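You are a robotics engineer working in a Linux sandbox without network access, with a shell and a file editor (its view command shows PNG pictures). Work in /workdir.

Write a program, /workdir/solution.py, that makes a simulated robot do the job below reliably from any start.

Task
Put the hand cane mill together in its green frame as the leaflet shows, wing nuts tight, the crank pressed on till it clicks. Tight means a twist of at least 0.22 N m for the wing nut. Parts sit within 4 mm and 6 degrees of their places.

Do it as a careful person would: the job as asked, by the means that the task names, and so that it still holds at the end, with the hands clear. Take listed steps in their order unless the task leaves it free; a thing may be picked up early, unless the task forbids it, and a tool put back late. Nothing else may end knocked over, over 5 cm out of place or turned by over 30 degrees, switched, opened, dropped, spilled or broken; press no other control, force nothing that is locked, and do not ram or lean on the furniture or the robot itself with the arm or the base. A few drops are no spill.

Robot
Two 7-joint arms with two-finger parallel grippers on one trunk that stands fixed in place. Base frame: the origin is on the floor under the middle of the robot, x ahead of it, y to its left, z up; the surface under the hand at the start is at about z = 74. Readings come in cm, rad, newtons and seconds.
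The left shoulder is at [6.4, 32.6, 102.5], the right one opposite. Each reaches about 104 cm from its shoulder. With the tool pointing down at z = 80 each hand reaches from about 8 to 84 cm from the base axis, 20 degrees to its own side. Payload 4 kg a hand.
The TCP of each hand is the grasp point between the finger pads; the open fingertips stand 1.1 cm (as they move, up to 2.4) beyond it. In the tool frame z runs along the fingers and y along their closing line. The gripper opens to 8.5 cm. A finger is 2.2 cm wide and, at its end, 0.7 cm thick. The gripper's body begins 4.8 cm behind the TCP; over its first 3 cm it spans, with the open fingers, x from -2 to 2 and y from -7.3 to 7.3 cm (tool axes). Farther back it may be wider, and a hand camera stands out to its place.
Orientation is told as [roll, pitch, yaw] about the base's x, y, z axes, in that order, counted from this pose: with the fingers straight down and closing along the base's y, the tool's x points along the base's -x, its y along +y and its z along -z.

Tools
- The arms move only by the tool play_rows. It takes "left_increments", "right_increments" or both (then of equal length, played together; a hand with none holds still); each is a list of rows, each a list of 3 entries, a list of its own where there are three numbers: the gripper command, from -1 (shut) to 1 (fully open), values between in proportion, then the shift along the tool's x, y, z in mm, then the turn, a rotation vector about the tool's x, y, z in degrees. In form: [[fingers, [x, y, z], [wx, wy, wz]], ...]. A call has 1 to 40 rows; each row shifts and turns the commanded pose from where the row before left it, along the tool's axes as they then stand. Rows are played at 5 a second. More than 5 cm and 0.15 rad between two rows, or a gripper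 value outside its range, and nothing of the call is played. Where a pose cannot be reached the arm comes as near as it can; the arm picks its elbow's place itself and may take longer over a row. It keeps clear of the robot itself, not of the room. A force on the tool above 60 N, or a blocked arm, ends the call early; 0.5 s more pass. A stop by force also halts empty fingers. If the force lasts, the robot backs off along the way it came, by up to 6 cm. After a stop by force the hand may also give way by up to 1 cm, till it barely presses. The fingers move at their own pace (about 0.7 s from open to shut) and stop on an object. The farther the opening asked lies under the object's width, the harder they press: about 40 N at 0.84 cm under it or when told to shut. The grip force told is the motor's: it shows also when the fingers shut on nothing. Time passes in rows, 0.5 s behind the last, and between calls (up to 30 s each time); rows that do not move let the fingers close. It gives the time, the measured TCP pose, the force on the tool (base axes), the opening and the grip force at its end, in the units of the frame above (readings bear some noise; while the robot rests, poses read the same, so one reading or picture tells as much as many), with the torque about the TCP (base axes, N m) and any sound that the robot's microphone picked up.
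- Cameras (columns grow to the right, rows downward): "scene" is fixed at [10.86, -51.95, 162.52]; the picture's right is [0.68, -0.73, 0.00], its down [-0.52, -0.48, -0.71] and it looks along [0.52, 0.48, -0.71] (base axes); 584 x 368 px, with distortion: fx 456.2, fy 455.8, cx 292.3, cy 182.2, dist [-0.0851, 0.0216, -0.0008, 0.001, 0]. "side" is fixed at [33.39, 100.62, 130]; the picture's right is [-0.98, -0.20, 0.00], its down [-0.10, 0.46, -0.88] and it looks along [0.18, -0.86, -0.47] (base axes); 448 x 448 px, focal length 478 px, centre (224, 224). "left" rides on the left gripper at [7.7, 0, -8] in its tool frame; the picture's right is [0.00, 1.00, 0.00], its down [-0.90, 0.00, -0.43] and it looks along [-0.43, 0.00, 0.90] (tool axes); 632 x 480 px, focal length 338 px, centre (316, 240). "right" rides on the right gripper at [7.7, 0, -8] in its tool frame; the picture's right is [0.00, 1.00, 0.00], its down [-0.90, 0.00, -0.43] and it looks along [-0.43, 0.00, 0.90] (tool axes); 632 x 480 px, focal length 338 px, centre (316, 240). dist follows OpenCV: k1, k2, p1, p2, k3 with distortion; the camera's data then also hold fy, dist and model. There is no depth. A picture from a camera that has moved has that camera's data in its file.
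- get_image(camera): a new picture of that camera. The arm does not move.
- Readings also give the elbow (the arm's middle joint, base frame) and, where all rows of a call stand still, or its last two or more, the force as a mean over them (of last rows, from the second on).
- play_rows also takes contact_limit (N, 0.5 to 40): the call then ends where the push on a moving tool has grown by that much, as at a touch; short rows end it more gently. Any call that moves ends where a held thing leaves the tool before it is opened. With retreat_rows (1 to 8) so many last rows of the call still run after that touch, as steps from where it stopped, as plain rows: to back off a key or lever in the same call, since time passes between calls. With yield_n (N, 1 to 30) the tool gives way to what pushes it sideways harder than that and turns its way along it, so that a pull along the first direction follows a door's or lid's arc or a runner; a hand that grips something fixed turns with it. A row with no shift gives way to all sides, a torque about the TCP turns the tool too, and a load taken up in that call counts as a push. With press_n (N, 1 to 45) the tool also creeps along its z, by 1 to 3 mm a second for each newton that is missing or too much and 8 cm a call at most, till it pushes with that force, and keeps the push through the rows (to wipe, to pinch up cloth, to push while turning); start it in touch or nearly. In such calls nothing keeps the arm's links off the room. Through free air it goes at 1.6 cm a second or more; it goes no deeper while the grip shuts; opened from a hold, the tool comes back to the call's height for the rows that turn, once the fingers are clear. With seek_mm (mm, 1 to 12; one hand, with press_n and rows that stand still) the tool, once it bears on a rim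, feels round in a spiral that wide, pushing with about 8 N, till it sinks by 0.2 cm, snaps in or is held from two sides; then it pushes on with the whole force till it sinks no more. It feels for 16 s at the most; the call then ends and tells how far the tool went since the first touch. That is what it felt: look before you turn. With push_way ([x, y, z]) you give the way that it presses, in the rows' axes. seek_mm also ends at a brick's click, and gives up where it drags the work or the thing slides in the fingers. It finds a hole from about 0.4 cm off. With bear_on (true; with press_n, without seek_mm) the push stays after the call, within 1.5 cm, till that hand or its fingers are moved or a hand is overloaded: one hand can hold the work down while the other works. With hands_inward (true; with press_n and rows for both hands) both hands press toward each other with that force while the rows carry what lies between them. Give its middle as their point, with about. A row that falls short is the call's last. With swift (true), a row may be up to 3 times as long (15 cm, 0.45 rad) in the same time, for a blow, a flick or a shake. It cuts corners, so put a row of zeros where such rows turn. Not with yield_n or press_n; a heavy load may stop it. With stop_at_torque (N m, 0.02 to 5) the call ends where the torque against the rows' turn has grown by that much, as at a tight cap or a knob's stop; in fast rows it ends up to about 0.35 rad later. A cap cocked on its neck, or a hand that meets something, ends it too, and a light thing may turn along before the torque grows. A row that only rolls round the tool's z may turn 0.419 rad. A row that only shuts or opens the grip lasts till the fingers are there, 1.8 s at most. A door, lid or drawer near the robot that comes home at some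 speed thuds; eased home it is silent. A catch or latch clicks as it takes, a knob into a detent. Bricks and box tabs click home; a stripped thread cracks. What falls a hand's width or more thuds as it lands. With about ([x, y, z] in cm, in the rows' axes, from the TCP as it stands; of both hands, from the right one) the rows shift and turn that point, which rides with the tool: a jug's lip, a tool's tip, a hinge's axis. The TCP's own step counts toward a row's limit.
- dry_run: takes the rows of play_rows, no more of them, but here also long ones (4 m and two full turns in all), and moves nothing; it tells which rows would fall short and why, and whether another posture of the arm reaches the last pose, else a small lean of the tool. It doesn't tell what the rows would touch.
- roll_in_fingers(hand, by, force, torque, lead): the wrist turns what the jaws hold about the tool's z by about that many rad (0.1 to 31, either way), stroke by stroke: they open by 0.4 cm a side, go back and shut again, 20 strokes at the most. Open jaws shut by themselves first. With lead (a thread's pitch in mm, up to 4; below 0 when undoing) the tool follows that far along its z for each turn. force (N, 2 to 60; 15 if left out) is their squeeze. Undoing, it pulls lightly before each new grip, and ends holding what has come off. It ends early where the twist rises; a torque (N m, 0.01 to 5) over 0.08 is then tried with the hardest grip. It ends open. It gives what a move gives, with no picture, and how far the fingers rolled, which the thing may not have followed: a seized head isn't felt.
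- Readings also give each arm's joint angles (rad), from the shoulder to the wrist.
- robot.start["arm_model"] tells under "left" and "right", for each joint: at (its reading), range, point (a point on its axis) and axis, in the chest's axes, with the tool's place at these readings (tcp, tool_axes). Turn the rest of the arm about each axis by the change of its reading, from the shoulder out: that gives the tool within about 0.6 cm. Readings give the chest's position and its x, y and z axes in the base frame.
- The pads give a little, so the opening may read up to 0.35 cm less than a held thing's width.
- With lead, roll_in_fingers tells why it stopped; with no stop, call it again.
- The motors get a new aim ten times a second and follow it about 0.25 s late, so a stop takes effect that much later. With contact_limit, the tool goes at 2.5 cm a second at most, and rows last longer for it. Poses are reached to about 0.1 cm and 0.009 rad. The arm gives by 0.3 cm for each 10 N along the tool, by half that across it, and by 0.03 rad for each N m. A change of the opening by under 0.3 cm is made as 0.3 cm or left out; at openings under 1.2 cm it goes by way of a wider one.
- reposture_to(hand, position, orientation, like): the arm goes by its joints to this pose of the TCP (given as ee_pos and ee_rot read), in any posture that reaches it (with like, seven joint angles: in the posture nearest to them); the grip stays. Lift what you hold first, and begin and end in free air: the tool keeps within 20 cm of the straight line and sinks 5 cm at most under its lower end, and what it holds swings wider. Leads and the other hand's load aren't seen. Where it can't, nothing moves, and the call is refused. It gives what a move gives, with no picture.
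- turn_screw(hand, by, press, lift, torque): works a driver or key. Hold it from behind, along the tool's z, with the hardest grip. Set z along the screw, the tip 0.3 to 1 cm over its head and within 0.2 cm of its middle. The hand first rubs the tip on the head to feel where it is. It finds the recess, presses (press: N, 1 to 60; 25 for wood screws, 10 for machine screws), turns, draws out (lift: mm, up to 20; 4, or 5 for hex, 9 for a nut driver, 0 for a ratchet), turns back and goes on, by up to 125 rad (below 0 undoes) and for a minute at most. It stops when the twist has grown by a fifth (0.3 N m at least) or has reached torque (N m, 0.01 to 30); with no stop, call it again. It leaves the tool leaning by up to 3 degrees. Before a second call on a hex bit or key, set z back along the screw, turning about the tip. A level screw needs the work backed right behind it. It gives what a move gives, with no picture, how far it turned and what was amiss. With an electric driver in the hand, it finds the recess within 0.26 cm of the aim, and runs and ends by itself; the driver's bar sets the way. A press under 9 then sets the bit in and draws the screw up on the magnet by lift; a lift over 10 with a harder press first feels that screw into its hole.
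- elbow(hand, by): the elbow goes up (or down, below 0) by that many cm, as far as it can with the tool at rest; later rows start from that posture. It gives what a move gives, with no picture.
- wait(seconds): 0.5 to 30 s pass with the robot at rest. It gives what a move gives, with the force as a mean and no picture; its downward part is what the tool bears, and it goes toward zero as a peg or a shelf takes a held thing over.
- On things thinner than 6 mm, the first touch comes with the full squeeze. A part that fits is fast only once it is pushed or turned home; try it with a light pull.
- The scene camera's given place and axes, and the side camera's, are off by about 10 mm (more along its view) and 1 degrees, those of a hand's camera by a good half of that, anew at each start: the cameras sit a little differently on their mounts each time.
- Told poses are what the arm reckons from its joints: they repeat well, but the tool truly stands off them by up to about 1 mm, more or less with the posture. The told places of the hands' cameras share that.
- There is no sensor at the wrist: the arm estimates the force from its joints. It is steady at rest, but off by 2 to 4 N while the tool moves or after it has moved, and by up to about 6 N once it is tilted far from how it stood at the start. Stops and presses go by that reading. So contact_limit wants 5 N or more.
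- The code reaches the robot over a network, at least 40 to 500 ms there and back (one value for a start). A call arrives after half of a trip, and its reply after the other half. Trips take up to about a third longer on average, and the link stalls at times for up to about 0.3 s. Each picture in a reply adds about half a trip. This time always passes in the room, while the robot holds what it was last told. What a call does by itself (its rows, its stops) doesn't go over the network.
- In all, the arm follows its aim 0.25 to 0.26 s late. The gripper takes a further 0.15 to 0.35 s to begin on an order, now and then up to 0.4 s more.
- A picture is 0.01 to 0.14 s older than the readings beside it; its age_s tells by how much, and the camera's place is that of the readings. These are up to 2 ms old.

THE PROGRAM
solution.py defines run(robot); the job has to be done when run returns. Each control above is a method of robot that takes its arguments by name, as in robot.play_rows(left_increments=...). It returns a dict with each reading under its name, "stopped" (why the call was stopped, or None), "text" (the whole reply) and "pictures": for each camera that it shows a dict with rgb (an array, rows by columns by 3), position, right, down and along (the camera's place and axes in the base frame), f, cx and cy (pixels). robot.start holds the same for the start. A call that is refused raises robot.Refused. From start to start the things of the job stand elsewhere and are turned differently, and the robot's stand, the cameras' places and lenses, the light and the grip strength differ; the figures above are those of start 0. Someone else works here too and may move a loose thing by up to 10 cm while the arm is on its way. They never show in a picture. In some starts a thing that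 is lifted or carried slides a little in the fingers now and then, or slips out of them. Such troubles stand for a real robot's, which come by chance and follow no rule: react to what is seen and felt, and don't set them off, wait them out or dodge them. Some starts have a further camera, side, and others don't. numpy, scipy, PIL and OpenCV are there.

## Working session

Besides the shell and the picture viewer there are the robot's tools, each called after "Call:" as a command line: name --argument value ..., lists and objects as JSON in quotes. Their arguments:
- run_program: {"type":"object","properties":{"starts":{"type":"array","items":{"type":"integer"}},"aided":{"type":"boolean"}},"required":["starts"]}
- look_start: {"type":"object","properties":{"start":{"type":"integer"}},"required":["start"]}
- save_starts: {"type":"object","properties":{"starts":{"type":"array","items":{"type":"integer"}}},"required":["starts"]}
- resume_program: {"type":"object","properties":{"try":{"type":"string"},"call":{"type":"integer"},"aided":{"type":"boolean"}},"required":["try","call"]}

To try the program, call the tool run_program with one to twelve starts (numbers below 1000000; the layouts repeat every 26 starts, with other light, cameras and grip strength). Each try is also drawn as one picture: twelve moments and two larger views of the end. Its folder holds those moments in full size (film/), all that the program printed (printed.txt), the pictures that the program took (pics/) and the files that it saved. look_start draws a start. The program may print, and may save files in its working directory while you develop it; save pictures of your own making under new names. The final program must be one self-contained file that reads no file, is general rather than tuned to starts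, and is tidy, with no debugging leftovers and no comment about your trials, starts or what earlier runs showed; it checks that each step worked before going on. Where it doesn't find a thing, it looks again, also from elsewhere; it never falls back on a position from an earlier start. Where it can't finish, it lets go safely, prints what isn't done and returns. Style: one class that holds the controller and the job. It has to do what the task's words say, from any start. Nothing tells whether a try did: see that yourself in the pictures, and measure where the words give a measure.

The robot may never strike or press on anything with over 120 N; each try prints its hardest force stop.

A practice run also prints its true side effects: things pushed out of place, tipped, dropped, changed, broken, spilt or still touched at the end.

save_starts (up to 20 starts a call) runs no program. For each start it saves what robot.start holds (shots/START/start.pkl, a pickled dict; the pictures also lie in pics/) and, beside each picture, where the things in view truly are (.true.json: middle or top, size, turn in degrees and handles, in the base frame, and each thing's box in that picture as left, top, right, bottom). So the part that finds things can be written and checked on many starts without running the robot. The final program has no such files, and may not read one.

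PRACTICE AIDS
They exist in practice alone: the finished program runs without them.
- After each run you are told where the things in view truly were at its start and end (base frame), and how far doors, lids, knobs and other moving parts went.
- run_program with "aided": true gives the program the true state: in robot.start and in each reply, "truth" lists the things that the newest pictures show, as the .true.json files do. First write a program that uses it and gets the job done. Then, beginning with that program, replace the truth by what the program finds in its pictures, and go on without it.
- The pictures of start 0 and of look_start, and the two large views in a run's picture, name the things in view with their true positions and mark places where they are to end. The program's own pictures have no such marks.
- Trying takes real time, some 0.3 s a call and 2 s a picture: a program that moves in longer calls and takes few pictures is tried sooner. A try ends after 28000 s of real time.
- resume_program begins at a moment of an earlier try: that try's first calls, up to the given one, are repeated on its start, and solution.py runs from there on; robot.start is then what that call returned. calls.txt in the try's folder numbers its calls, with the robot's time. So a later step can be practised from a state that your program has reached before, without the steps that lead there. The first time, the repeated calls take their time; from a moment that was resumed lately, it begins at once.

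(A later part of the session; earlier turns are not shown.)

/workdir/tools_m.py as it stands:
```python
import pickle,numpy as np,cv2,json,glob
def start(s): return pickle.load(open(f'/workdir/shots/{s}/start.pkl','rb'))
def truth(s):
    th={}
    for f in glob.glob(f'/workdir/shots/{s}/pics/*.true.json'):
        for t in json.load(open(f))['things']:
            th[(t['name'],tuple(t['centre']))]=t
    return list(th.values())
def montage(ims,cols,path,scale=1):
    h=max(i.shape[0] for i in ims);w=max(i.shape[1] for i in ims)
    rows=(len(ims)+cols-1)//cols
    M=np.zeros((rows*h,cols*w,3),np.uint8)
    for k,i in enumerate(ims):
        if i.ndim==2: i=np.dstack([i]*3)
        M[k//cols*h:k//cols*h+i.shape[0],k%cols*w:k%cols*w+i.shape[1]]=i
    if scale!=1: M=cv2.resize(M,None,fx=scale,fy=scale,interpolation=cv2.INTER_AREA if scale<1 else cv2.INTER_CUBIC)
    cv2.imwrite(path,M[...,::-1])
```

View /workdir/tmp/a.png

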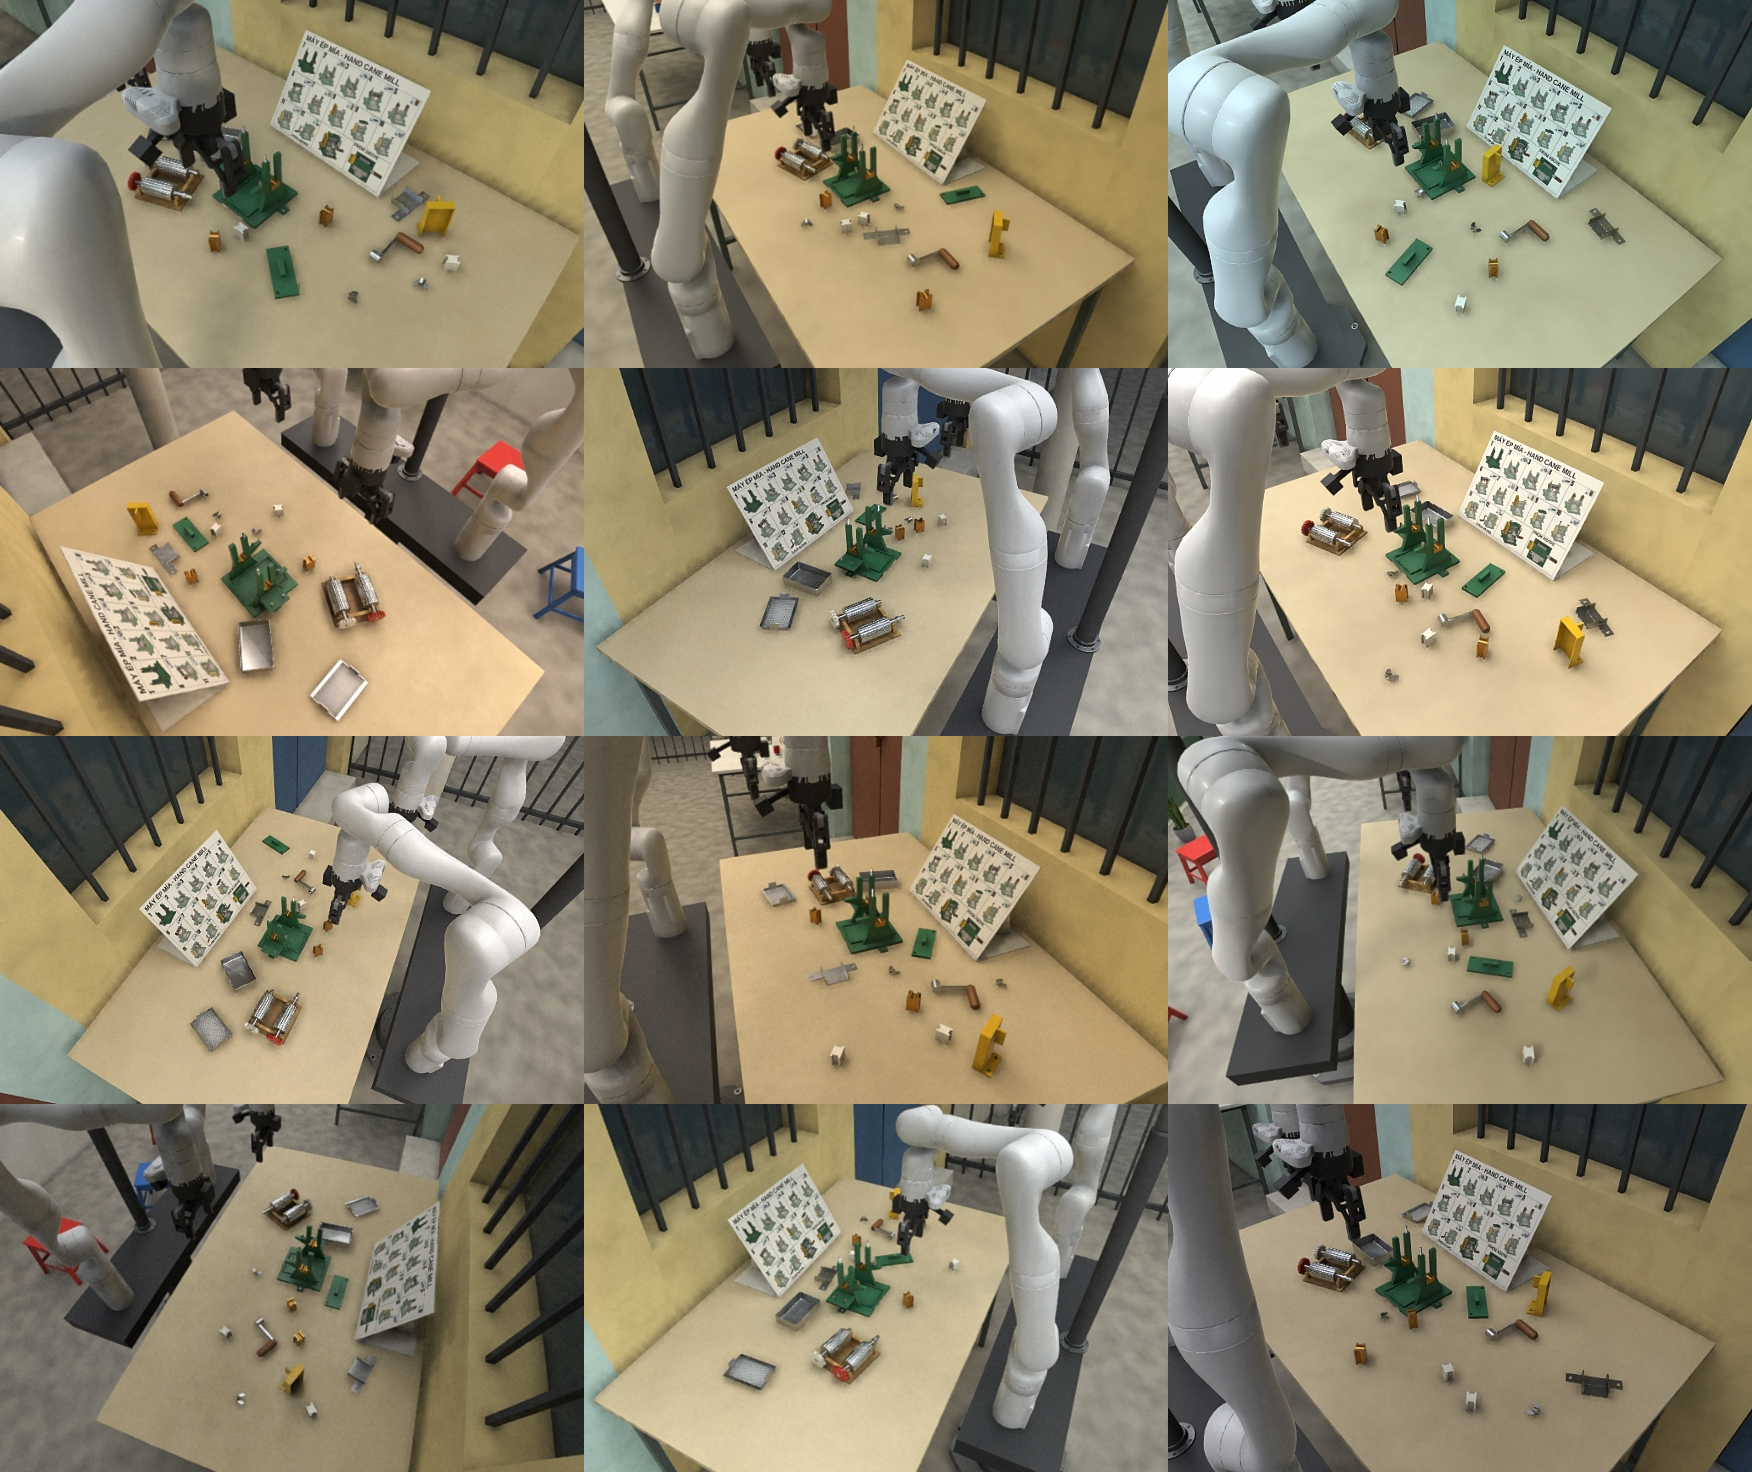

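View /workdir/tmp/b.png

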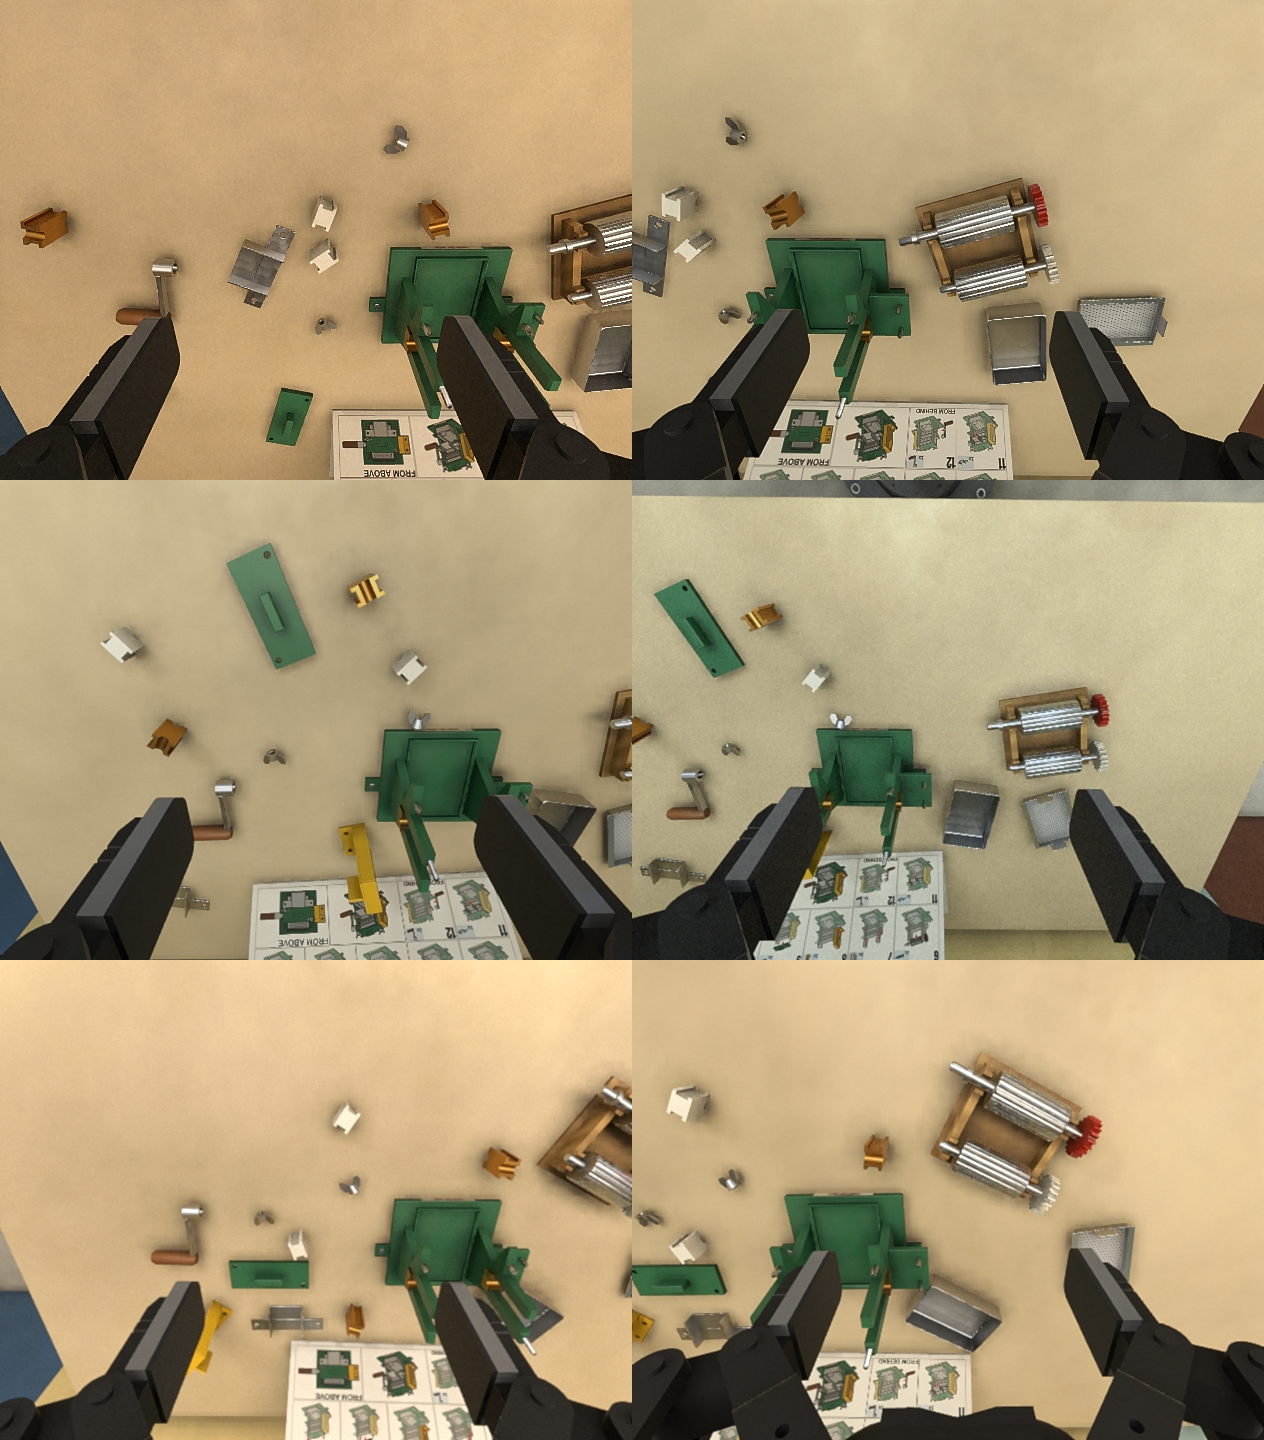

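```bash
cd /workdir; cat > tools_g.py <<'E'
import numpy as np,cv2
def ray(c,uv):
    u,v=uv
    if 'dist' in c:
        K=np.array([[c['f'],0,c['cx']],[0,c['fy'],c['cy']],[0,0,1]])
        x,y=cv2.undistortPoints(np.array([[[u,v]]],float),K,np.array(c['dist'],float))[0,0]
    else: x,y=(u-c['cx'])/c['f'],(v-c['cy'])/c['f']
    d=np.array(c['along'])+x*np.array(c['right'])+y*np.array(c['down'])
    return np.array(c['position'],float),d/np.linalg.norm(d)
def onz(c,uv,z):
    o,d=ray(c,uv);return o+d*(z-o[2])/d[2]
def tri(obs):
    A=np.zeros((3,3));b=np.zeros(3)
    rs=[ray(c,uv) for c,uv in obs]
    for o,d in rs:
        M=np.eye(3)-np.outer(d,d);A+=M;b+=M@o
    p=np.linalg.solve(A,b)
    return p,[round(float(np.linalg.norm(np.cross(p-o,d))),2) for o,d in rs]
E
python3 -c "
from tools_m import *
from tools_g import *
P=start(0)['pictures']
for uv in [(272,137),(380,196),(415,168)]: print(onz(P['scene'],uv,74))
for uv in [(300,390),(386,232),(393,340),(520,340)]: print(onz(P['right'],uv,74))
for uv in [(310,395),(104,219),(233,219)]: print(onz(P['left'],uv,74))
print(tri([(P['scene'],(305,30)),(P['side'],(0,130))]))
print(tri([(P['scene'],(431,91)),(P['side'],(73,96))]))
"
```

```text
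[85.18115153 26.13300412 74.        ]
[ 87.40941185 -12.27923539  74.        ]
[103.22117131 -13.22125708  74.        ]
[ 86.97776737 -14.97240087  74.        ]
[50.67563987 -0.26340343 74.        ]
[73.37535408  3.13287905 74.        ]
[73.25406267 27.42179664 74.        ]
[87.06543184 27.46515728 74.        ]
[54.98330802  1.18916672 74.        ]
[54.95761199 17.78564077 74.        ]
(array([ 94.37430996,  22.43012568, 104.76793131]), [1.89, 1.89])
(array([ 98.13435901, -14.33543704, 101.88847279]), [0.91, 0.91])
```

```bash
cd /workdir; mkdir -p exp; cat > exp/lib0.py <<'E'
import numpy as np, cv2, pickle, math
from scipy.spatial.transform import Rotation as Rot
R0=np.diag([-1.,1,-1])
def rpy(r,p,y): return Rot.from_euler('xyz',[r,p,y]).as_matrix()@R0
def deg(r,p,y): return rpy(*np.radians([r,p,y]))
CAMP=np.array([7.7,0,-8.])
class B:
    def __init__(s,robot):
        s.r=robot; s.last=robot.start; s.grip={'left':1,'right':1}; s.shots=[]
    def pose(s,h): return np.array(s.last[h+'_ee_pos'],float), rpy(*s.last[h+'_ee_rot'])
    def rows(s,h,wps,v=4.0,w=0.14,g=None):
        p,R=s.pose(h); out=[]; g=s.grip[h] if g is None else g
        for p1,R1 in wps:
            p1=np.array(p1,float)
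            rv=Rot.from_matrix(R.T@R1).as_rotvec()
            n=max(1,int(np.ceil(max(np.linalg.norm(p1-p)/v,np.linalg.norm(rv)/w))))
            dp=(p1-p)/n; dR=Rot.from_rotvec(rv/n).as_matrix()
            for i in range(n):
                out.append([g,(R.T@dp*10).tolist(),np.degrees(rv/n).tolist()]); R=R@dR
            p=p1
        return out
    def play(s,h,rows,**k):
        for i in range(0,len(rows),40):
            s.last=s.r.play_rows(**{h+'_increments':rows[i:i+40]},**k)
            if s.last['stopped']: print('STOP',s.last['stopped']); break
        return s.last
    def go(s,h,p,R=None,g=None,v=4.0,w=0.14,**k):
        if R is None: R=s.pose(h)[1]
        if g is not None: s.grip[h]=g
        s.play(h,s.rows(h,[(p,R)],v,w),**k)
        p1,R1=s.pose(h)
        print(h,'go',np.round(p,2),'err',np.round(p1-p,2),np.round(np.degrees(Rot.from_matrix(R1@R.T).as_rotvec()),1),'q',s.last[h+'_joint angles'],'F',s.last[h+'_wrist_force'],'t',s.last['clock'])
    def snap(s,c,tag=''):
        o=s.r.get_image(camera=c); pic=o['pictures'][c]
        pic=dict(pic); pic['tag']=tag; pic['cam']=c
        if c in('left','right'): pic['pose']=s.pose(c); pic['q']=s.last[c+'_joint angles']
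        s.shots.append(pic); return pic
    def save(s): pickle.dump(s.shots,open('shots.pkl','wb'))
E
cat > exp/e1.py <<'E'
def run(robot):
    b=B(robot)
    print(robot.start['text'])
    o=robot.get_image(camera='right'); print({k:(v if k!='pictures' else list(v)) for k,v in o.items()})
    b.go('left',[42,42,110],deg(0,0,0))
    h='right'
    R=deg(0,-35,0)
    n=np.array([-0.93,0,0.37])
    b.go(h,[55,-5,112],R)
    print(b.last['text'], list(b.last['pictures']) if b.last.get('pictures') else None)
    for z,ys in((97,(-4,7,18)),(88,(18,7,-4))):
        for y in ys:
            x=87+(z-74)*0.39
            along=R@np.array([-0.43,0,0.9])
            cam=np.array([x,y,z])-along*19
            b.go(h,cam-R@CAMP,R); b.snap(h)
    b.go(h,[60,-5,112],R)
    b.save()
E
cat exp/lib0.py exp/e1.py > solution.py; python3 -c "
exec(open('exp/lib0.py').read())
R=deg(0,-35,0); print(R, R@np.array([-0.43,0,0.9]), R@CAMP)
for z in (97,88):
  x=87+(z-74)*.39; cam=np.array([x,0,z])-R@np.array([-0.43,0,0.9])*19; print(cam, cam-R@CAMP)
"
```

```text
[[-0.81915204  0.          0.57357644]
 [ 0.          1.          0.        ]
 [-0.57357644  0.         -0.81915204]] [ 0.86845417  0.         -0.49059897] [-10.89608223   0.           2.13667779]
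[ 79.46937074   0.         106.32138047] [ 90.36545297   0.         104.18470268]
[75.95937074  0.         97.32138047] [86.85545297  0.         95.18470268]
```

Call:
run_program --starts '[0]' --aided true

```text
start 0: the program ran to its end; ended at 19 s after 16 calls; force stops 0; side effects: none; picture: runs/004_start0/film.png
truly, at the start (base frame, cm): juice pan middle [69.0, 30.2, 75.6], turned -62.0 degrees; pulp strainer middle [63.7, 50.7, 75.4], turned -47.0 degrees; short roller middle [52.9, 31.6, 77.6], turned -157.0 degrees; long roller middle [46.0, 27.1, 77.6], turned -157.0 degrees; tall bearing block middle [44.8, 4.9, 76.3], turned -50.0 degrees; short bearing block middle [51.4, 2.9, 75.6], turned -178.0 degrees; tall bearing block middle [68.4, -9.4, 76.3], turned -86.0 degrees; short bearing block middle [77.4, -39.2, 75.6], turned 34.0 degrees; gear guard middle [83.6, -30.3, 79.5], turned -138.0 degrees; top bridge middle [50.4, -11.4, 75.3], turned 53.0 degrees; feed chute middle [87.5, -20.9, 75.0], turned 174.0 degrees; wing nut middle [68.8, -36.8, 74.6], turned -76.0 degrees; wing nut middle [55.9, -27.5, 74.6], turned 33.0 degrees; mill crank middle [72.0, -28.1, 75.2], turned 1.0 degrees; roller rest middle [49.4, 29.2, 75.9], turned -67.0 degrees
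truly, at the end (base frame, cm): juice pan middle [69.0, 30.2, 75.6], turned -62.0 degrees; pulp strainer middle [63.7, 50.7, 75.4], turned -47.0 degrees; short roller middle [52.9, 31.6, 77.6], turned -157.0 degrees; long roller middle [46.0, 27.1, 77.6], turned -157.0 degrees; tall bearing block middle [44.8, 4.9, 76.3], turned -50.0 degrees; short bearing block middle [51.4, 2.9, 75.6], turned -178.0 degrees; tall bearing block middle [68.4, -9.4, 76.3], turned -86.0 degrees; short bearing block middle [77.4, -39.2, 75.6], turned 34.0 degrees; gear guard middle [83.6, -30.3, 79.5], turned -138.0 degrees; top bridge middle [50.4, -11.4, 75.3], turned 53.0 degrees; feed chute middle [87.5, -20.9, 75.0], turned 174.0 degrees; wing nut middle [68.8, -36.8, 74.6], turned -76.0 degrees; wing nut middle [55.9, -27.5, 74.6], turned 33.0 degrees; mill crank middle [72.0, -28.1, 75.2], turned 1.0 degrees; roller rest middle [49.4, 29.2, 75.9], turned -67.0 degrees
', 'centre': [55.9, -27.5, 74.6], 'size': [3.4, 1.7, 2.1], 'yaw': 33.0, 'tilt': 100, 'foot_top_z': [73.3, 76.0]}, {'name': 'mill crank', 'centre': [72.0, -28.1, 75.2], 'size': [10.9, 2.4, 8.6], 'yaw': 1.0, 'tilt': 90, 'foot_top_z': [74.0, 76.4]}, {'name': 'roller rest', 'centre': [49.4, 29.2, 75.9], 'size': [14.0, 13.6, 3.8], 'yaw': -67.0, 'tilt': 0, 'foot_top_z': [74.0, 77.8]}], 'pictures': ['right']}
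left go [ 42  42 110] err [-0.03  0.07 -0.01] [-0.1 -0.1  0.1] q [1.951, -0.808, 1.197, 1.56, 0.773, 1.841, 2.503] F [0.9, -0.3, -0.7] t 1.8
right go [ 55  -5 112] err [-0.01  0.05  0.05] [0.1 0.2 0.1] q [0.73, 0.267, 0.003, 1.484, 0.476, 0.967, 2.227] F [0.3, 2.8, -0.3] t 3.7
clock: 3.7
left_ee_pos: [42.02, 42.0, 110.01]
left_ee_rot: [0.0, -0.002, 0.002]
left_wrist_force: [1.4, -0.3, -0.3]
left_wrist_torque: [-0.01, 0.17, -0.06]
left_gripper_width: 8.5
left_grip_force: 0.1
left_joint angles: [1.955, -0.806, 1.199, 1.56, 0.773, 1.843, 2.501]
left_elbow: [18.1, 60.39, 132.0]
right_ee_pos: [54.99, -4.95, 112.05]
right_ee_rot: [0.002, -0.607, 0.0]
right_wrist_force: [0.3, 2.8, -0.3]
right_wrist_torque: [-0.32, -0.17, -0.19]
right_gripper_width: 8.5
right_grip_force: 0.0
right_joint angles: [0.73, 0.267, 0.003, 1.484, 0.476, 0.967, 2.227]
right_elbow: [14.61, -26.01, 143.11]
right joints allow a turn about the tool's z of: [6.283, -0.873]
chest position: [-0.0, 0.0, 102.46]
chest axes: [[1.0, 0.0, 0.0], [0.0, 1.0, 0.0], [0.0, 0.0, 1.0]] None
right go [ 90.37  -4.   104.18] err [-4.83 -0.38  1.04] [ 0.2 -0.3  0. ] q [0.431, 1.164, 0.01, 0.037, 0.237, 1.375, 2.733] F [0.6, 0.5, -0.9] t 6.6
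right go [ 90.37   7.   104.18] err [ -4.79 -11.1    1.03] [ 0.2 -0.5  0.1] q [0.435, 1.173, 0.01, 0.019, 0.237, 1.379, 2.731] F [-0.7, -0.6, -1.1] t 8.2
right go [ 90.37  18.   104.18] err [ -4.8  -21.71   0.9 ] [ 0.3 -0.7  0.1] q [0.44, 1.175, 0.014, 0.019, 0.237, 1.375, 2.726] F [-0.6, 0.7, 0.0] t 10.1
right go [86.86 18.   95.18] err [ -1.33 -20.75   9.4 ] [ 0.2 -1.   0.1] q [0.456, 1.175, 0.075, 0.038, 0.188, 1.354, 2.709] F [-0.5, 0.8, 1.1] t 12.0
right go [86.86  7.   95.18] err [-1.24 -8.17  7.76] [ 0.2 -1.3  0.2] q [0.476, 1.206, 0.126, 0.023, 0.15, 1.34, 2.686] F [-0.6, 1.9, 0.5] t 13.7
right go [86.86 -4.   95.18] err [0.01 0.04 0.06] [ 0.5 -0.   0. ] q [0.449, 1.121, 0.117, 0.457, 0.154, 1.005, 2.667] F [1.0, 2.3, 0.4] t 15.3
right go [ 60  -5 112] err [ 0.04  0.06 -0.05] [-0.2 -0.   0.1] q [0.787, 0.358, 0.195, 1.361, 0.342, 0.944, 2.389] F [-1.3, 1.3, -0.4] t 18.5
```

```bash
cd /workdir; ls -R runs/004_start0; cat runs/004_start0/calls.txt | cut -c1-200; head -c 2500 runs/004_start0/printed.txt | tail -c 1600; python3 -c "
from tools_m import *
S=pickle.load(open('runs/004_start0/shots.pkl','rb'))
montage([s['rgb'][::-1,::-1] for s in (S[0],S[5])],2,'tmp/a.png',1.5)
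"
```

```text
runs/004_start0:
calls.txt
film
film.png
pics
printed.txt
shots.pkl
solution.py

runs/004_start0/film:
00_0s.png
01_0s.png
02_7s.png
03_7s.png
04_7s.png
05_12s.png
06_12s.png
07_18s.png
08_18s.png
09_18s.png
10_19s.png
11_19s.png

runs/004_start0/pics:
000_left.json
000_left.png
000_right.json
000_right.png
000_scene.json
000_scene.png
000_side.json
000_side.png
001_right.json
001_right.png
006_right.json
006_right.png
008_right.json
008_right.png
010_right.json
010_right.png
013_right.json
013_right.png
015_right.json
015_right.png
017_right.json
017_right.png
1 0.1 s get_image
2 1.8 s play_rows
3 3.7 s play_rows
4 6.6 s play_rows
5 6.7 s get_image
6 8.2 s play_rows
7 8.3 s get_image
8 10.1 s play_rows
9 10.2 s get_image
10 12.0 s play_rows
11 12.1 s get_image
12 13.7 s play_rows
13 13.8 s get_image
14 15.3 s play_rows
15 15.4 s get_image
16 18.5 s play_rows
pulp strainer', 'centre': [63.7, 50.7, 75.4], 'size': [8.8, 12.1, 2.8], 'yaw': -47.0, 'tilt': 0, 'foot_top_z': [74.0, 76.8]}, {'name': 'short roller', 'centre': [52.9, 31.6, 77.6], 'size': [4.6, 4.6, 15.2], 'yaw': -157.0, 'tilt': 90, 'foot_top_z': [75.1, 80.1]}, {'name': 'long roller', 'centre': [46.0, 27.1, 77.6], 'size': [4.6, 4.6, 18.0], 'yaw': -157.0, 'tilt': 90, 'foot_top_z': [75.1, 80.1]}, {'name': 'tall bearing block', 'centre': [44.8, 4.9, 76.3], 'size': [2.1, 3.0, 4.7], 'yaw': -50.0, 'tilt': 0, 'foot_top_z': [74.0, 78.7]}, {'name': 'short bearing block', 'centre': [51.4, 2.9, 75.6], 'size': [2.1, 3.0, 3.2], 'yaw': -178.0, 'tilt': 0, 'foot_top_z': [74.0, 77.2]}, {'name': 'tall bearing block', 'centre': [68.4, -9.4, 76.3], 'size': [2.1, 3.0, 4.7], 'yaw': -86.0, 'tilt': 0, 'foot_top_z': [74.0, 78.7]}, {'name': 'short bearing block', 'centre': [77.4, -39.2, 75.6], 'size': [2.1, 3.0, 3.2], 'yaw':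 34.0, 'tilt': 0, 'foot_top_z': [74.0, 77.2]}, {'name': 'gear guard', 'centre': [83.6, -30.3, 79.5], 'size': [4.3, 6.2, 11.1], 'yaw': -138.0, 'tilt': 0, 'foot_top_z': [74.0, 85.1]}, {'name': 'top bridge', 'centre': [50.4, -11.4, 75.3], 'size': [13.2, 5.4, 2.6], 'yaw': 53.0, 'tilt': 0, 'foot_top_z': [74.0, 76.6]}, {'name': 'feed chute', 'centre': [87.5, -20.9, 75.0], 'size': [13.2, 5.7, 2.1], 'yaw': 174.0, 'tilt': 0, 'foot_top_z': [74.0, 76.1]}, {'name': 'wing nut', 'centre': [68.8, -36.8, 74.6], 'size': [3.4, 1.7, 2.1], 'yaw': -76.0, 'tilt': 100, 'foot_top_z': [73.3, 76.0]}, {'name': 'wing nut', 'centre': [55.9, -27.5, 74.6], 'size': [3.4, 1.7, 2.1], 'yaw': 33.0, 'tilt': 100, 'f
```

View /workdir/tmp/a.png

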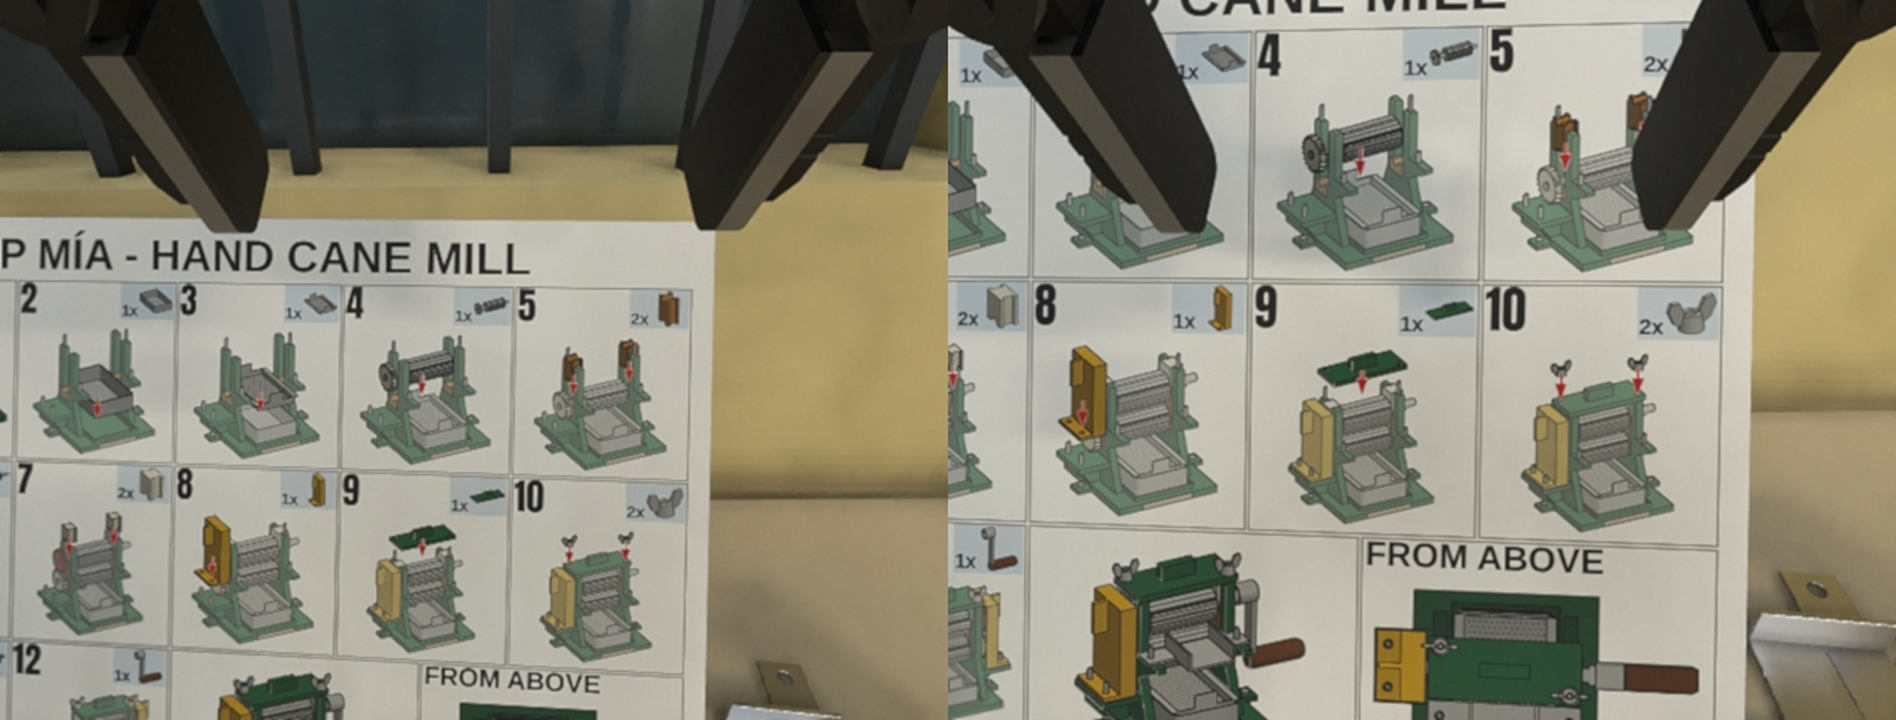

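View /workdir/runs/004_start0/film.png

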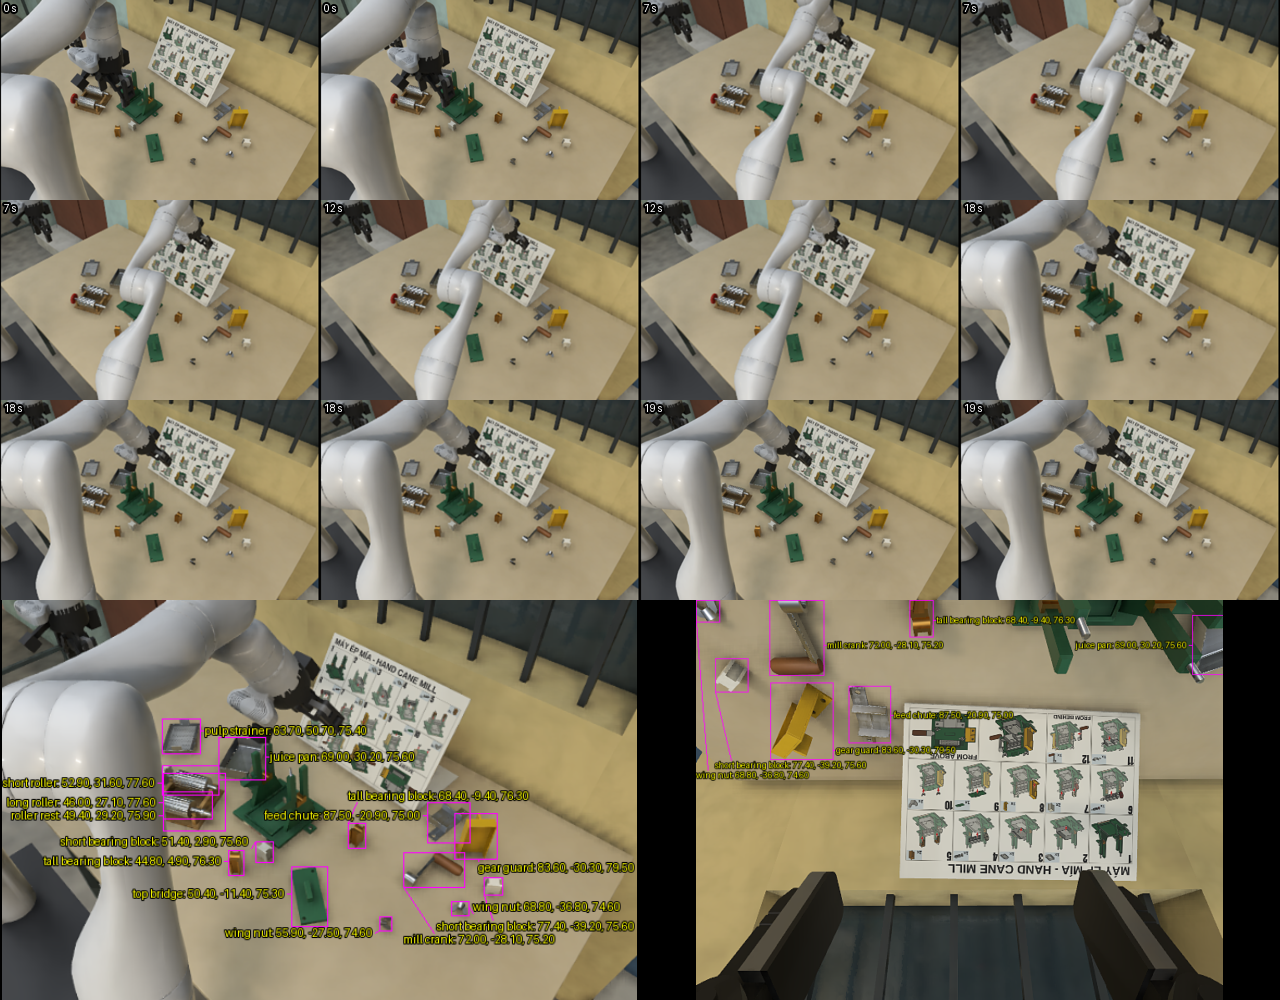

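```bash
cd /workdir; python3 -c "
from tools_m import *
from tools_g import *
for s in range(26):
    P=start(s)['pictures']
    out=[]
    for c in ('left','right'):
        im=P[c]['rgb'].astype(int)
        g=((im[...,1]-im[...,0])>20)&(im[...,1]>im[...,2]+5)
        n,l,st,ce=cv2.connectedComponentsWithStats(g.astype(np.uint8))
        k=1+np.argmax(st[1:,4]); ys,xs=np.nonzero(l==k)
        top=ys<ys.min()+4
        out.append((np.round(onz(P[c],(xs[top].min(),ys.min()),74.8),1),np.round(onz(P[c],(xs[top].max(),ys.min()),74.8),1)))
    print(s,out)
"; python3 - <<'E'
import sys; sys.path.insert(0,'/workdir')
from tools_m import *
import collections
d=collections.defaultdict(list)
for s in range(26):
    for t in truth(s): d[t['name']].append(t['centre'][:2]+[t['yaw'],t['tilt'],t['centre'][2]]+t['size'])
for k,v in d.items():
    v=np.array(v); print(k,len(v),v.min(0),v.max(0))
for s in range(26,40):
    a={(t['name'],tuple(t['centre']),t['yaw']) for t in truth(s)}; b={(t['name'],tuple(t['centre']),t['yaw']) for t in truth(s-26)}
    print(s,len(a&b),len(a))
E
```

```text
0 [(array([54.8,  1.7, 74.8]), array([54.8, 17.6, 74.8])), (array([55.6,  2.2, 74.8]), array([55.6, 18.2, 74.8]))]
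1 [(array([54.7, -8.3, 74.8]), array([54.7,  7.4, 74.8])), (array([54.8, -8.2, 74.8]), array([54.9,  7.5, 74.8]))]
2 [(array([ 54.7, -13. ,  74.8]), array([54.6,  2.5, 74.8])), (array([ 54.7, -12.1,  74.8]), array([54.7,  4.1, 74.8]))]
3 [(array([54.4, -6.9, 74.8]), array([54.3,  8.2, 74.8])), (array([55.4, -7.8, 74.8]), array([55.5,  7.6, 74.8]))]
4 [(array([54.3, -8.4, 74.8]), array([54.4,  7.3, 74.8])), (array([54.5, -7. , 74.8]), array([54.5,  8.8, 74.8]))]
5 [(array([54.1, -7.1, 74.8]), array([54.1,  8. , 74.8])), (array([55.4, -7.8, 74.8]), array([55.4,  7.9, 74.8]))]
6 [(array([53.6,  2. , 74.8]), array([53.6, 17.6, 74.8])), (array([54.5,  1.5, 74.8]), array([54.5, 17.1, 74.8]))]
7 [(array([54.1,  2.2, 74.8]), array([54.2, 17.6, 74.8])), (array([55. ,  1.4, 74.8]), array([55. , 16.9, 74.8]))]
8 [(array([54.7, -8.7, 74.8]), array([54.7,  7.1, 74.8])), (array([54.6, -7.5, 74.8]), array([54.7,  8.5, 74.8]))]
9 [(array([54.9, -8.1, 74.8]), array([54.8,  7.7, 74.8])), (array([54.9, -7.9, 74.8]), array([54.9,  7.6, 74.8]))]
10 [(array([54.5,  2.7, 74.8]), array([54.6, 18.2, 74.8])), (array([ 53.3, -16.4,  74.8]), array([ 53.3, -14.8,  74.8]))]
11 [(array([55.2, -2.3, 74.8]), array([55.2, 13.1, 74.8])), (array([54.7, -3.5, 74.8]), array([54.7, 11.6, 74.8]))]
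12 [(array([ 54. , -13.6,  74.8]), array([54. ,  2.1, 74.8])), (array([ 54.3, -13.3,  74.8]), array([54.3,  2.5, 74.8]))]
13 [(array([53.7, -7.4, 74.8]), array([53.7,  7.8, 74.8])), (array([55.5, -8.9, 74.8]), array([55.4,  6.4, 74.8]))]
14 [(array([54.2, -6.6, 74.8]), array([54.2,  8.9, 74.8])), (array([54. , -8.2, 74.8]), array([54. ,  7.1, 74.8]))]
15 [(array([54.7, -3.2, 74.8]), array([54.6, 12.7, 74.8])), (array([53.7, -3. , 74.8]), array([53.8, 12.7, 74.8]))]
16 [(array([ 54.5, -17. ,  74.8]), array([54.5, -1.7, 74.8])), (array([ 54.7, -17.2,  74.8]), array([54.7, -1.7, 74.8]))]
17 [(array([54. , -8.2, 74.8]), array([54. ,  7.8, 74.8])), (array([55.7, -8.2, 74.8]), array([55.6,  7.7, 74.8]))]
18 [(array([55.4,  3.4, 74.8]), array([55.3, 18.5, 74.8])), (array([54.6,  1.9, 74.8]), array([54.6, 17.6, 74.8]))]
19 [(array([55.4, -9. , 74.8]), array([55.3,  7.2, 74.8])), (array([54.6, -8. , 74.8]), array([54.6,  7.5, 74.8]))]
20 [(array([55.1, -7.7, 74.8]), array([55.1,  7.7, 74.8])), (array([54. , -8.3, 74.8]), array([54. ,  7.5, 74.8]))]
21 [(array([55.2, -7.8, 74.8]), array([55.2,  7.8, 74.8])), (array([54.7, -7.7, 74.8]), array([54.7,  7.7, 74.8]))]
22 [(array([54.8,  1.8, 74.8]), array([54.8, 17.5, 74.8])), (array([54.3,  1.9, 74.8]), array([54.3, 17.2, 74.8]))]
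23 [(array([54.3,  2.1, 74.8]), array([54.3, 17.9, 74.8])), (array([55.1,  0.7, 74.8]), array([55.1, 16.1, 74.8]))]
24 [(array([55.2, -8. , 74.8]), array([55.2,  7.4, 74.8])), (array([54.5, -6.6, 74.8]), array([54.5,  8.8, 74.8]))]
25 [(array([55.2, -7.8, 74.8]), array([55.2,  8.1, 74.8])), (array([54.5, -8.4, 74.8]), array([54.5,  7.2, 74.8]))]
juice pan 26 [  42.6    6.7 -175.     0.    75.6    8.4   13.     3.2] [ 76.5  37.5 177.    0.   75.6   8.4  13.    3.2]
pulp strainer 26 [  40.7   28.8 -171.     0.    75.4    8.8   12.1    2.8] [ 93.2  53.6 178.    0.   75.4   8.8  12.1   2.8]
short roller 26 [  50.3   17.2 -175.    90.    77.6    4.6    4.6   15.2] [ 65.6  40.  178.   90.   77.6   4.6   4.6  15.2]
long roller 26 [  42.4   16.2 -175.    90.    77.6    4.6    4.6   18. ] [ 57.3  38.9 178.   90.   77.6   4.6   4.6  18. ]
tall bearing block 52 [  36.5  -50.6 -178.     0.    76.3    2.1    3.     4.7] [ 79.5  21.3 176.    0.   76.3   2.1   3.    4.7]
short bearing block 52 [  35.2  -61.4 -178.     0.    75.6    2.1    3.     3.2] [ 79.1   2.9 179.    0.   75.6   2.1   3.    3.2]
gear guard 26 [  45.1  -50.8 -158.     0.    79.5    4.3    6.2   11.1] [ 91.5 -16.2 168.    0.   79.5   4.3   6.2  11.1]
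top bridge 26 [  38.9  -45.1 -173.     0.    75.3   13.2    5.4    2.6] [ 91.3  -0.5 165.    0.   75.3  13.2   5.4   2.6]
feed chute 26 [  48.   -54.8 -171.     0.    75.    13.2    5.7    2.1] [ 96.6   7.1 175.    0.   75.   13.2   5.7   2.1]
wing nut 52 [  34.2  -50.5 -179.   100.    74.6    3.4    1.7    2.1] [ 87.4  19.5 176.  100.   74.6   3.4   1.7   2.1]
mill crank 26 [ 54.4 -52.4 -30.   90.   75.2  10.9   2.4   8.6] [ 78.4 -18.8  37.   90.   75.2  10.9   2.4   8.6]
roller rest 20 [  46.2   20.1 -130.     0.    75.9   14.    13.6    3.8] [ 61.4  36.7 -62.    0.   75.9  14.   13.6   3.8]
26 15 15
27 9 15
28 14 15
29 15 15
30 15 15
31 15 15
32 14 15
33 14 15
34 10 15
35 15 15
36 9 15
37 9 15
38 14 15
39 15 15
```

```bash
cd /workdir; cat > exp/kin.py <<'E'
class Kin:
    def __init__(s,model,chest,axes):
        A=np.array(axes,float).T; c=np.array(chest,float)
        s.at=np.array(model['at']); s.lim=np.array(model['range'])
        s.pt=np.array(model['point'])@A.T+c
        ax=np.array(model['axis'])@A.T; s.ax=ax/np.linalg.norm(ax,axis=1)[:,None]
        s.tcp=A@np.array(model['tcp'])+c
        s.R=Rot.from_matrix(A@np.array(model['tool_axes']).T).as_matrix()
    def fk(s,q):
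        R=np.eye(3);t=np.zeros(3);P=[];X=[]
        Rs=Rot.from_rotvec(s.ax*(np.array(q)-s.at)[:,None]).as_matrix()
        for i in range(7):
            P.append(R@s.pt[i]+t);X.append(R@s.ax[i])
            t=t+R@(s.pt[i]-Rs[i]@s.pt[i]);R=R@Rs[i]
        return R@s.tcp+t,R@s.R,np.array(P),np.array(X)
    def ik(s,p,R,q,it=60):
        q=np.array(q,float)
        for _ in range(it):
            p0,R0_,P,X=s.fk(q)
            e=np.r_[(p-p0)/30,Rot.from_matrix(R@R0_.T).as_rotvec()]
            if np.abs(e).max()<1e-4: break
            J=np.r_[np.cross(X,p0-P).T/30,X.T]
            dq=J.T@np.linalg.solve(J@J.T+1e-3*np.eye(6),e)
            q=np.clip(q+dq*min(1,0.3/np.abs(dq).max()),s.lim[:,0],s.lim[:,1])
        return q,np.abs(e).max()
E
python3 - <<'E'
exec(open('exp/lib0.py').read()); exec(open('exp/kin.py').read())
from tools_m import *
from tools_g import *
np.set_printoptions(precision=3,suppress=True,linewidth=150)
for s in (0,1,2,3):
  st=start(s)
  for h in ('left','right'):
    k=Kin(st['arm_model'][h],st['chest position'],st['chest axes'])
    p,R,P,X=k.fk(np.zeros(7)); print(s,h,p,'\n',P.T,'\n',X.T,'\n',R) if s<2 else None
for s in range(26):
    P=start(s)['pictures']; c='right'
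    im=P[c]['rgb'].astype(float)
    sat=(im.max(2)-im.min(2))/im.max(2).clip(1); v=im.mean(2)
E
```

```text
0 left [  5.986  32.853 206.925] 
 [[  5.987   5.987   5.991   5.989   5.985   5.982   5.983]
 [ 33.002  33.54   34.176  33.541  32.907  32.886  32.862]
 [ 89.62  102.46  123.501 144.535 165.379 175.975 192.715]] 
 [[ 0. -0. -0. -0. -0. -0. -0.]
 [ 0.  1. -0.  1. -0.  1. -0.]
 [-1.  0.  1.  0.  1.  0.  1.]] 
 [[-1.  0. -0.]
 [-0. -1. -0.]
 [-0. -0.  1.]]
0 right [  6.012 -32.865 206.924] 
 [[  6.013   6.008   6.013   6.019   6.017   6.014   6.014]
 [-32.998 -33.536 -34.173 -33.541 -32.903 -32.886 -32.865]
 [ 89.62  102.46  123.503 144.536 165.38  175.974 192.724]] 
 [[ 0.    -0.    -0.    -0.001 -0.    -0.     0.   ]
 [ 0.     1.    -0.     1.     0.     1.    -0.   ]
 [ 1.     0.    -1.     0.    -1.     0.    -1.   ]] 
 [[-1.  0. -0.]
 [-0. -1.  0.]
 [-0.  0.  1.]]
1 left [  6.022  32.833 206.945] 
 [[  6.01    6.009   6.015   6.019   6.019   6.023   6.02 ]
 [ 32.98   33.519  34.157  33.516  32.875  32.856  32.837]
 [ 89.65  102.49  123.527 144.568 165.405 175.995 192.745]] 
 [[ 0. -0.  0.  0.  0. -0.  0.]
 [ 0.  1. -0.  1. -0.  1. -0.]
 [-1.  0.  1.  0.  1.  0.  1.]] 
 [[-1.  0.  0.]
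 [-0. -1. -0.]
 [ 0. -0.  1.]]
1 right [  6.014 -32.881 206.939] 
 [[  6.01    6.012   6.014   6.016   6.011   6.014   6.01 ]
 [-33.02  -33.561 -34.191 -33.551 -32.914 -32.898 -32.879]
 [ 89.65  102.49  123.527 144.566 165.397 175.989 192.739]] 
 [[ 0.  0. -0. -0.  0. -0.  0.]
 [ 0.  1. -0.  1.  0.  1.  0.]
 [ 1.  0. -1. -0. -1.  0. -1.]] 
 [[-1.  0. -0.]
 [-0. -1. -0.]
 [-0. -0.  1.]]
```

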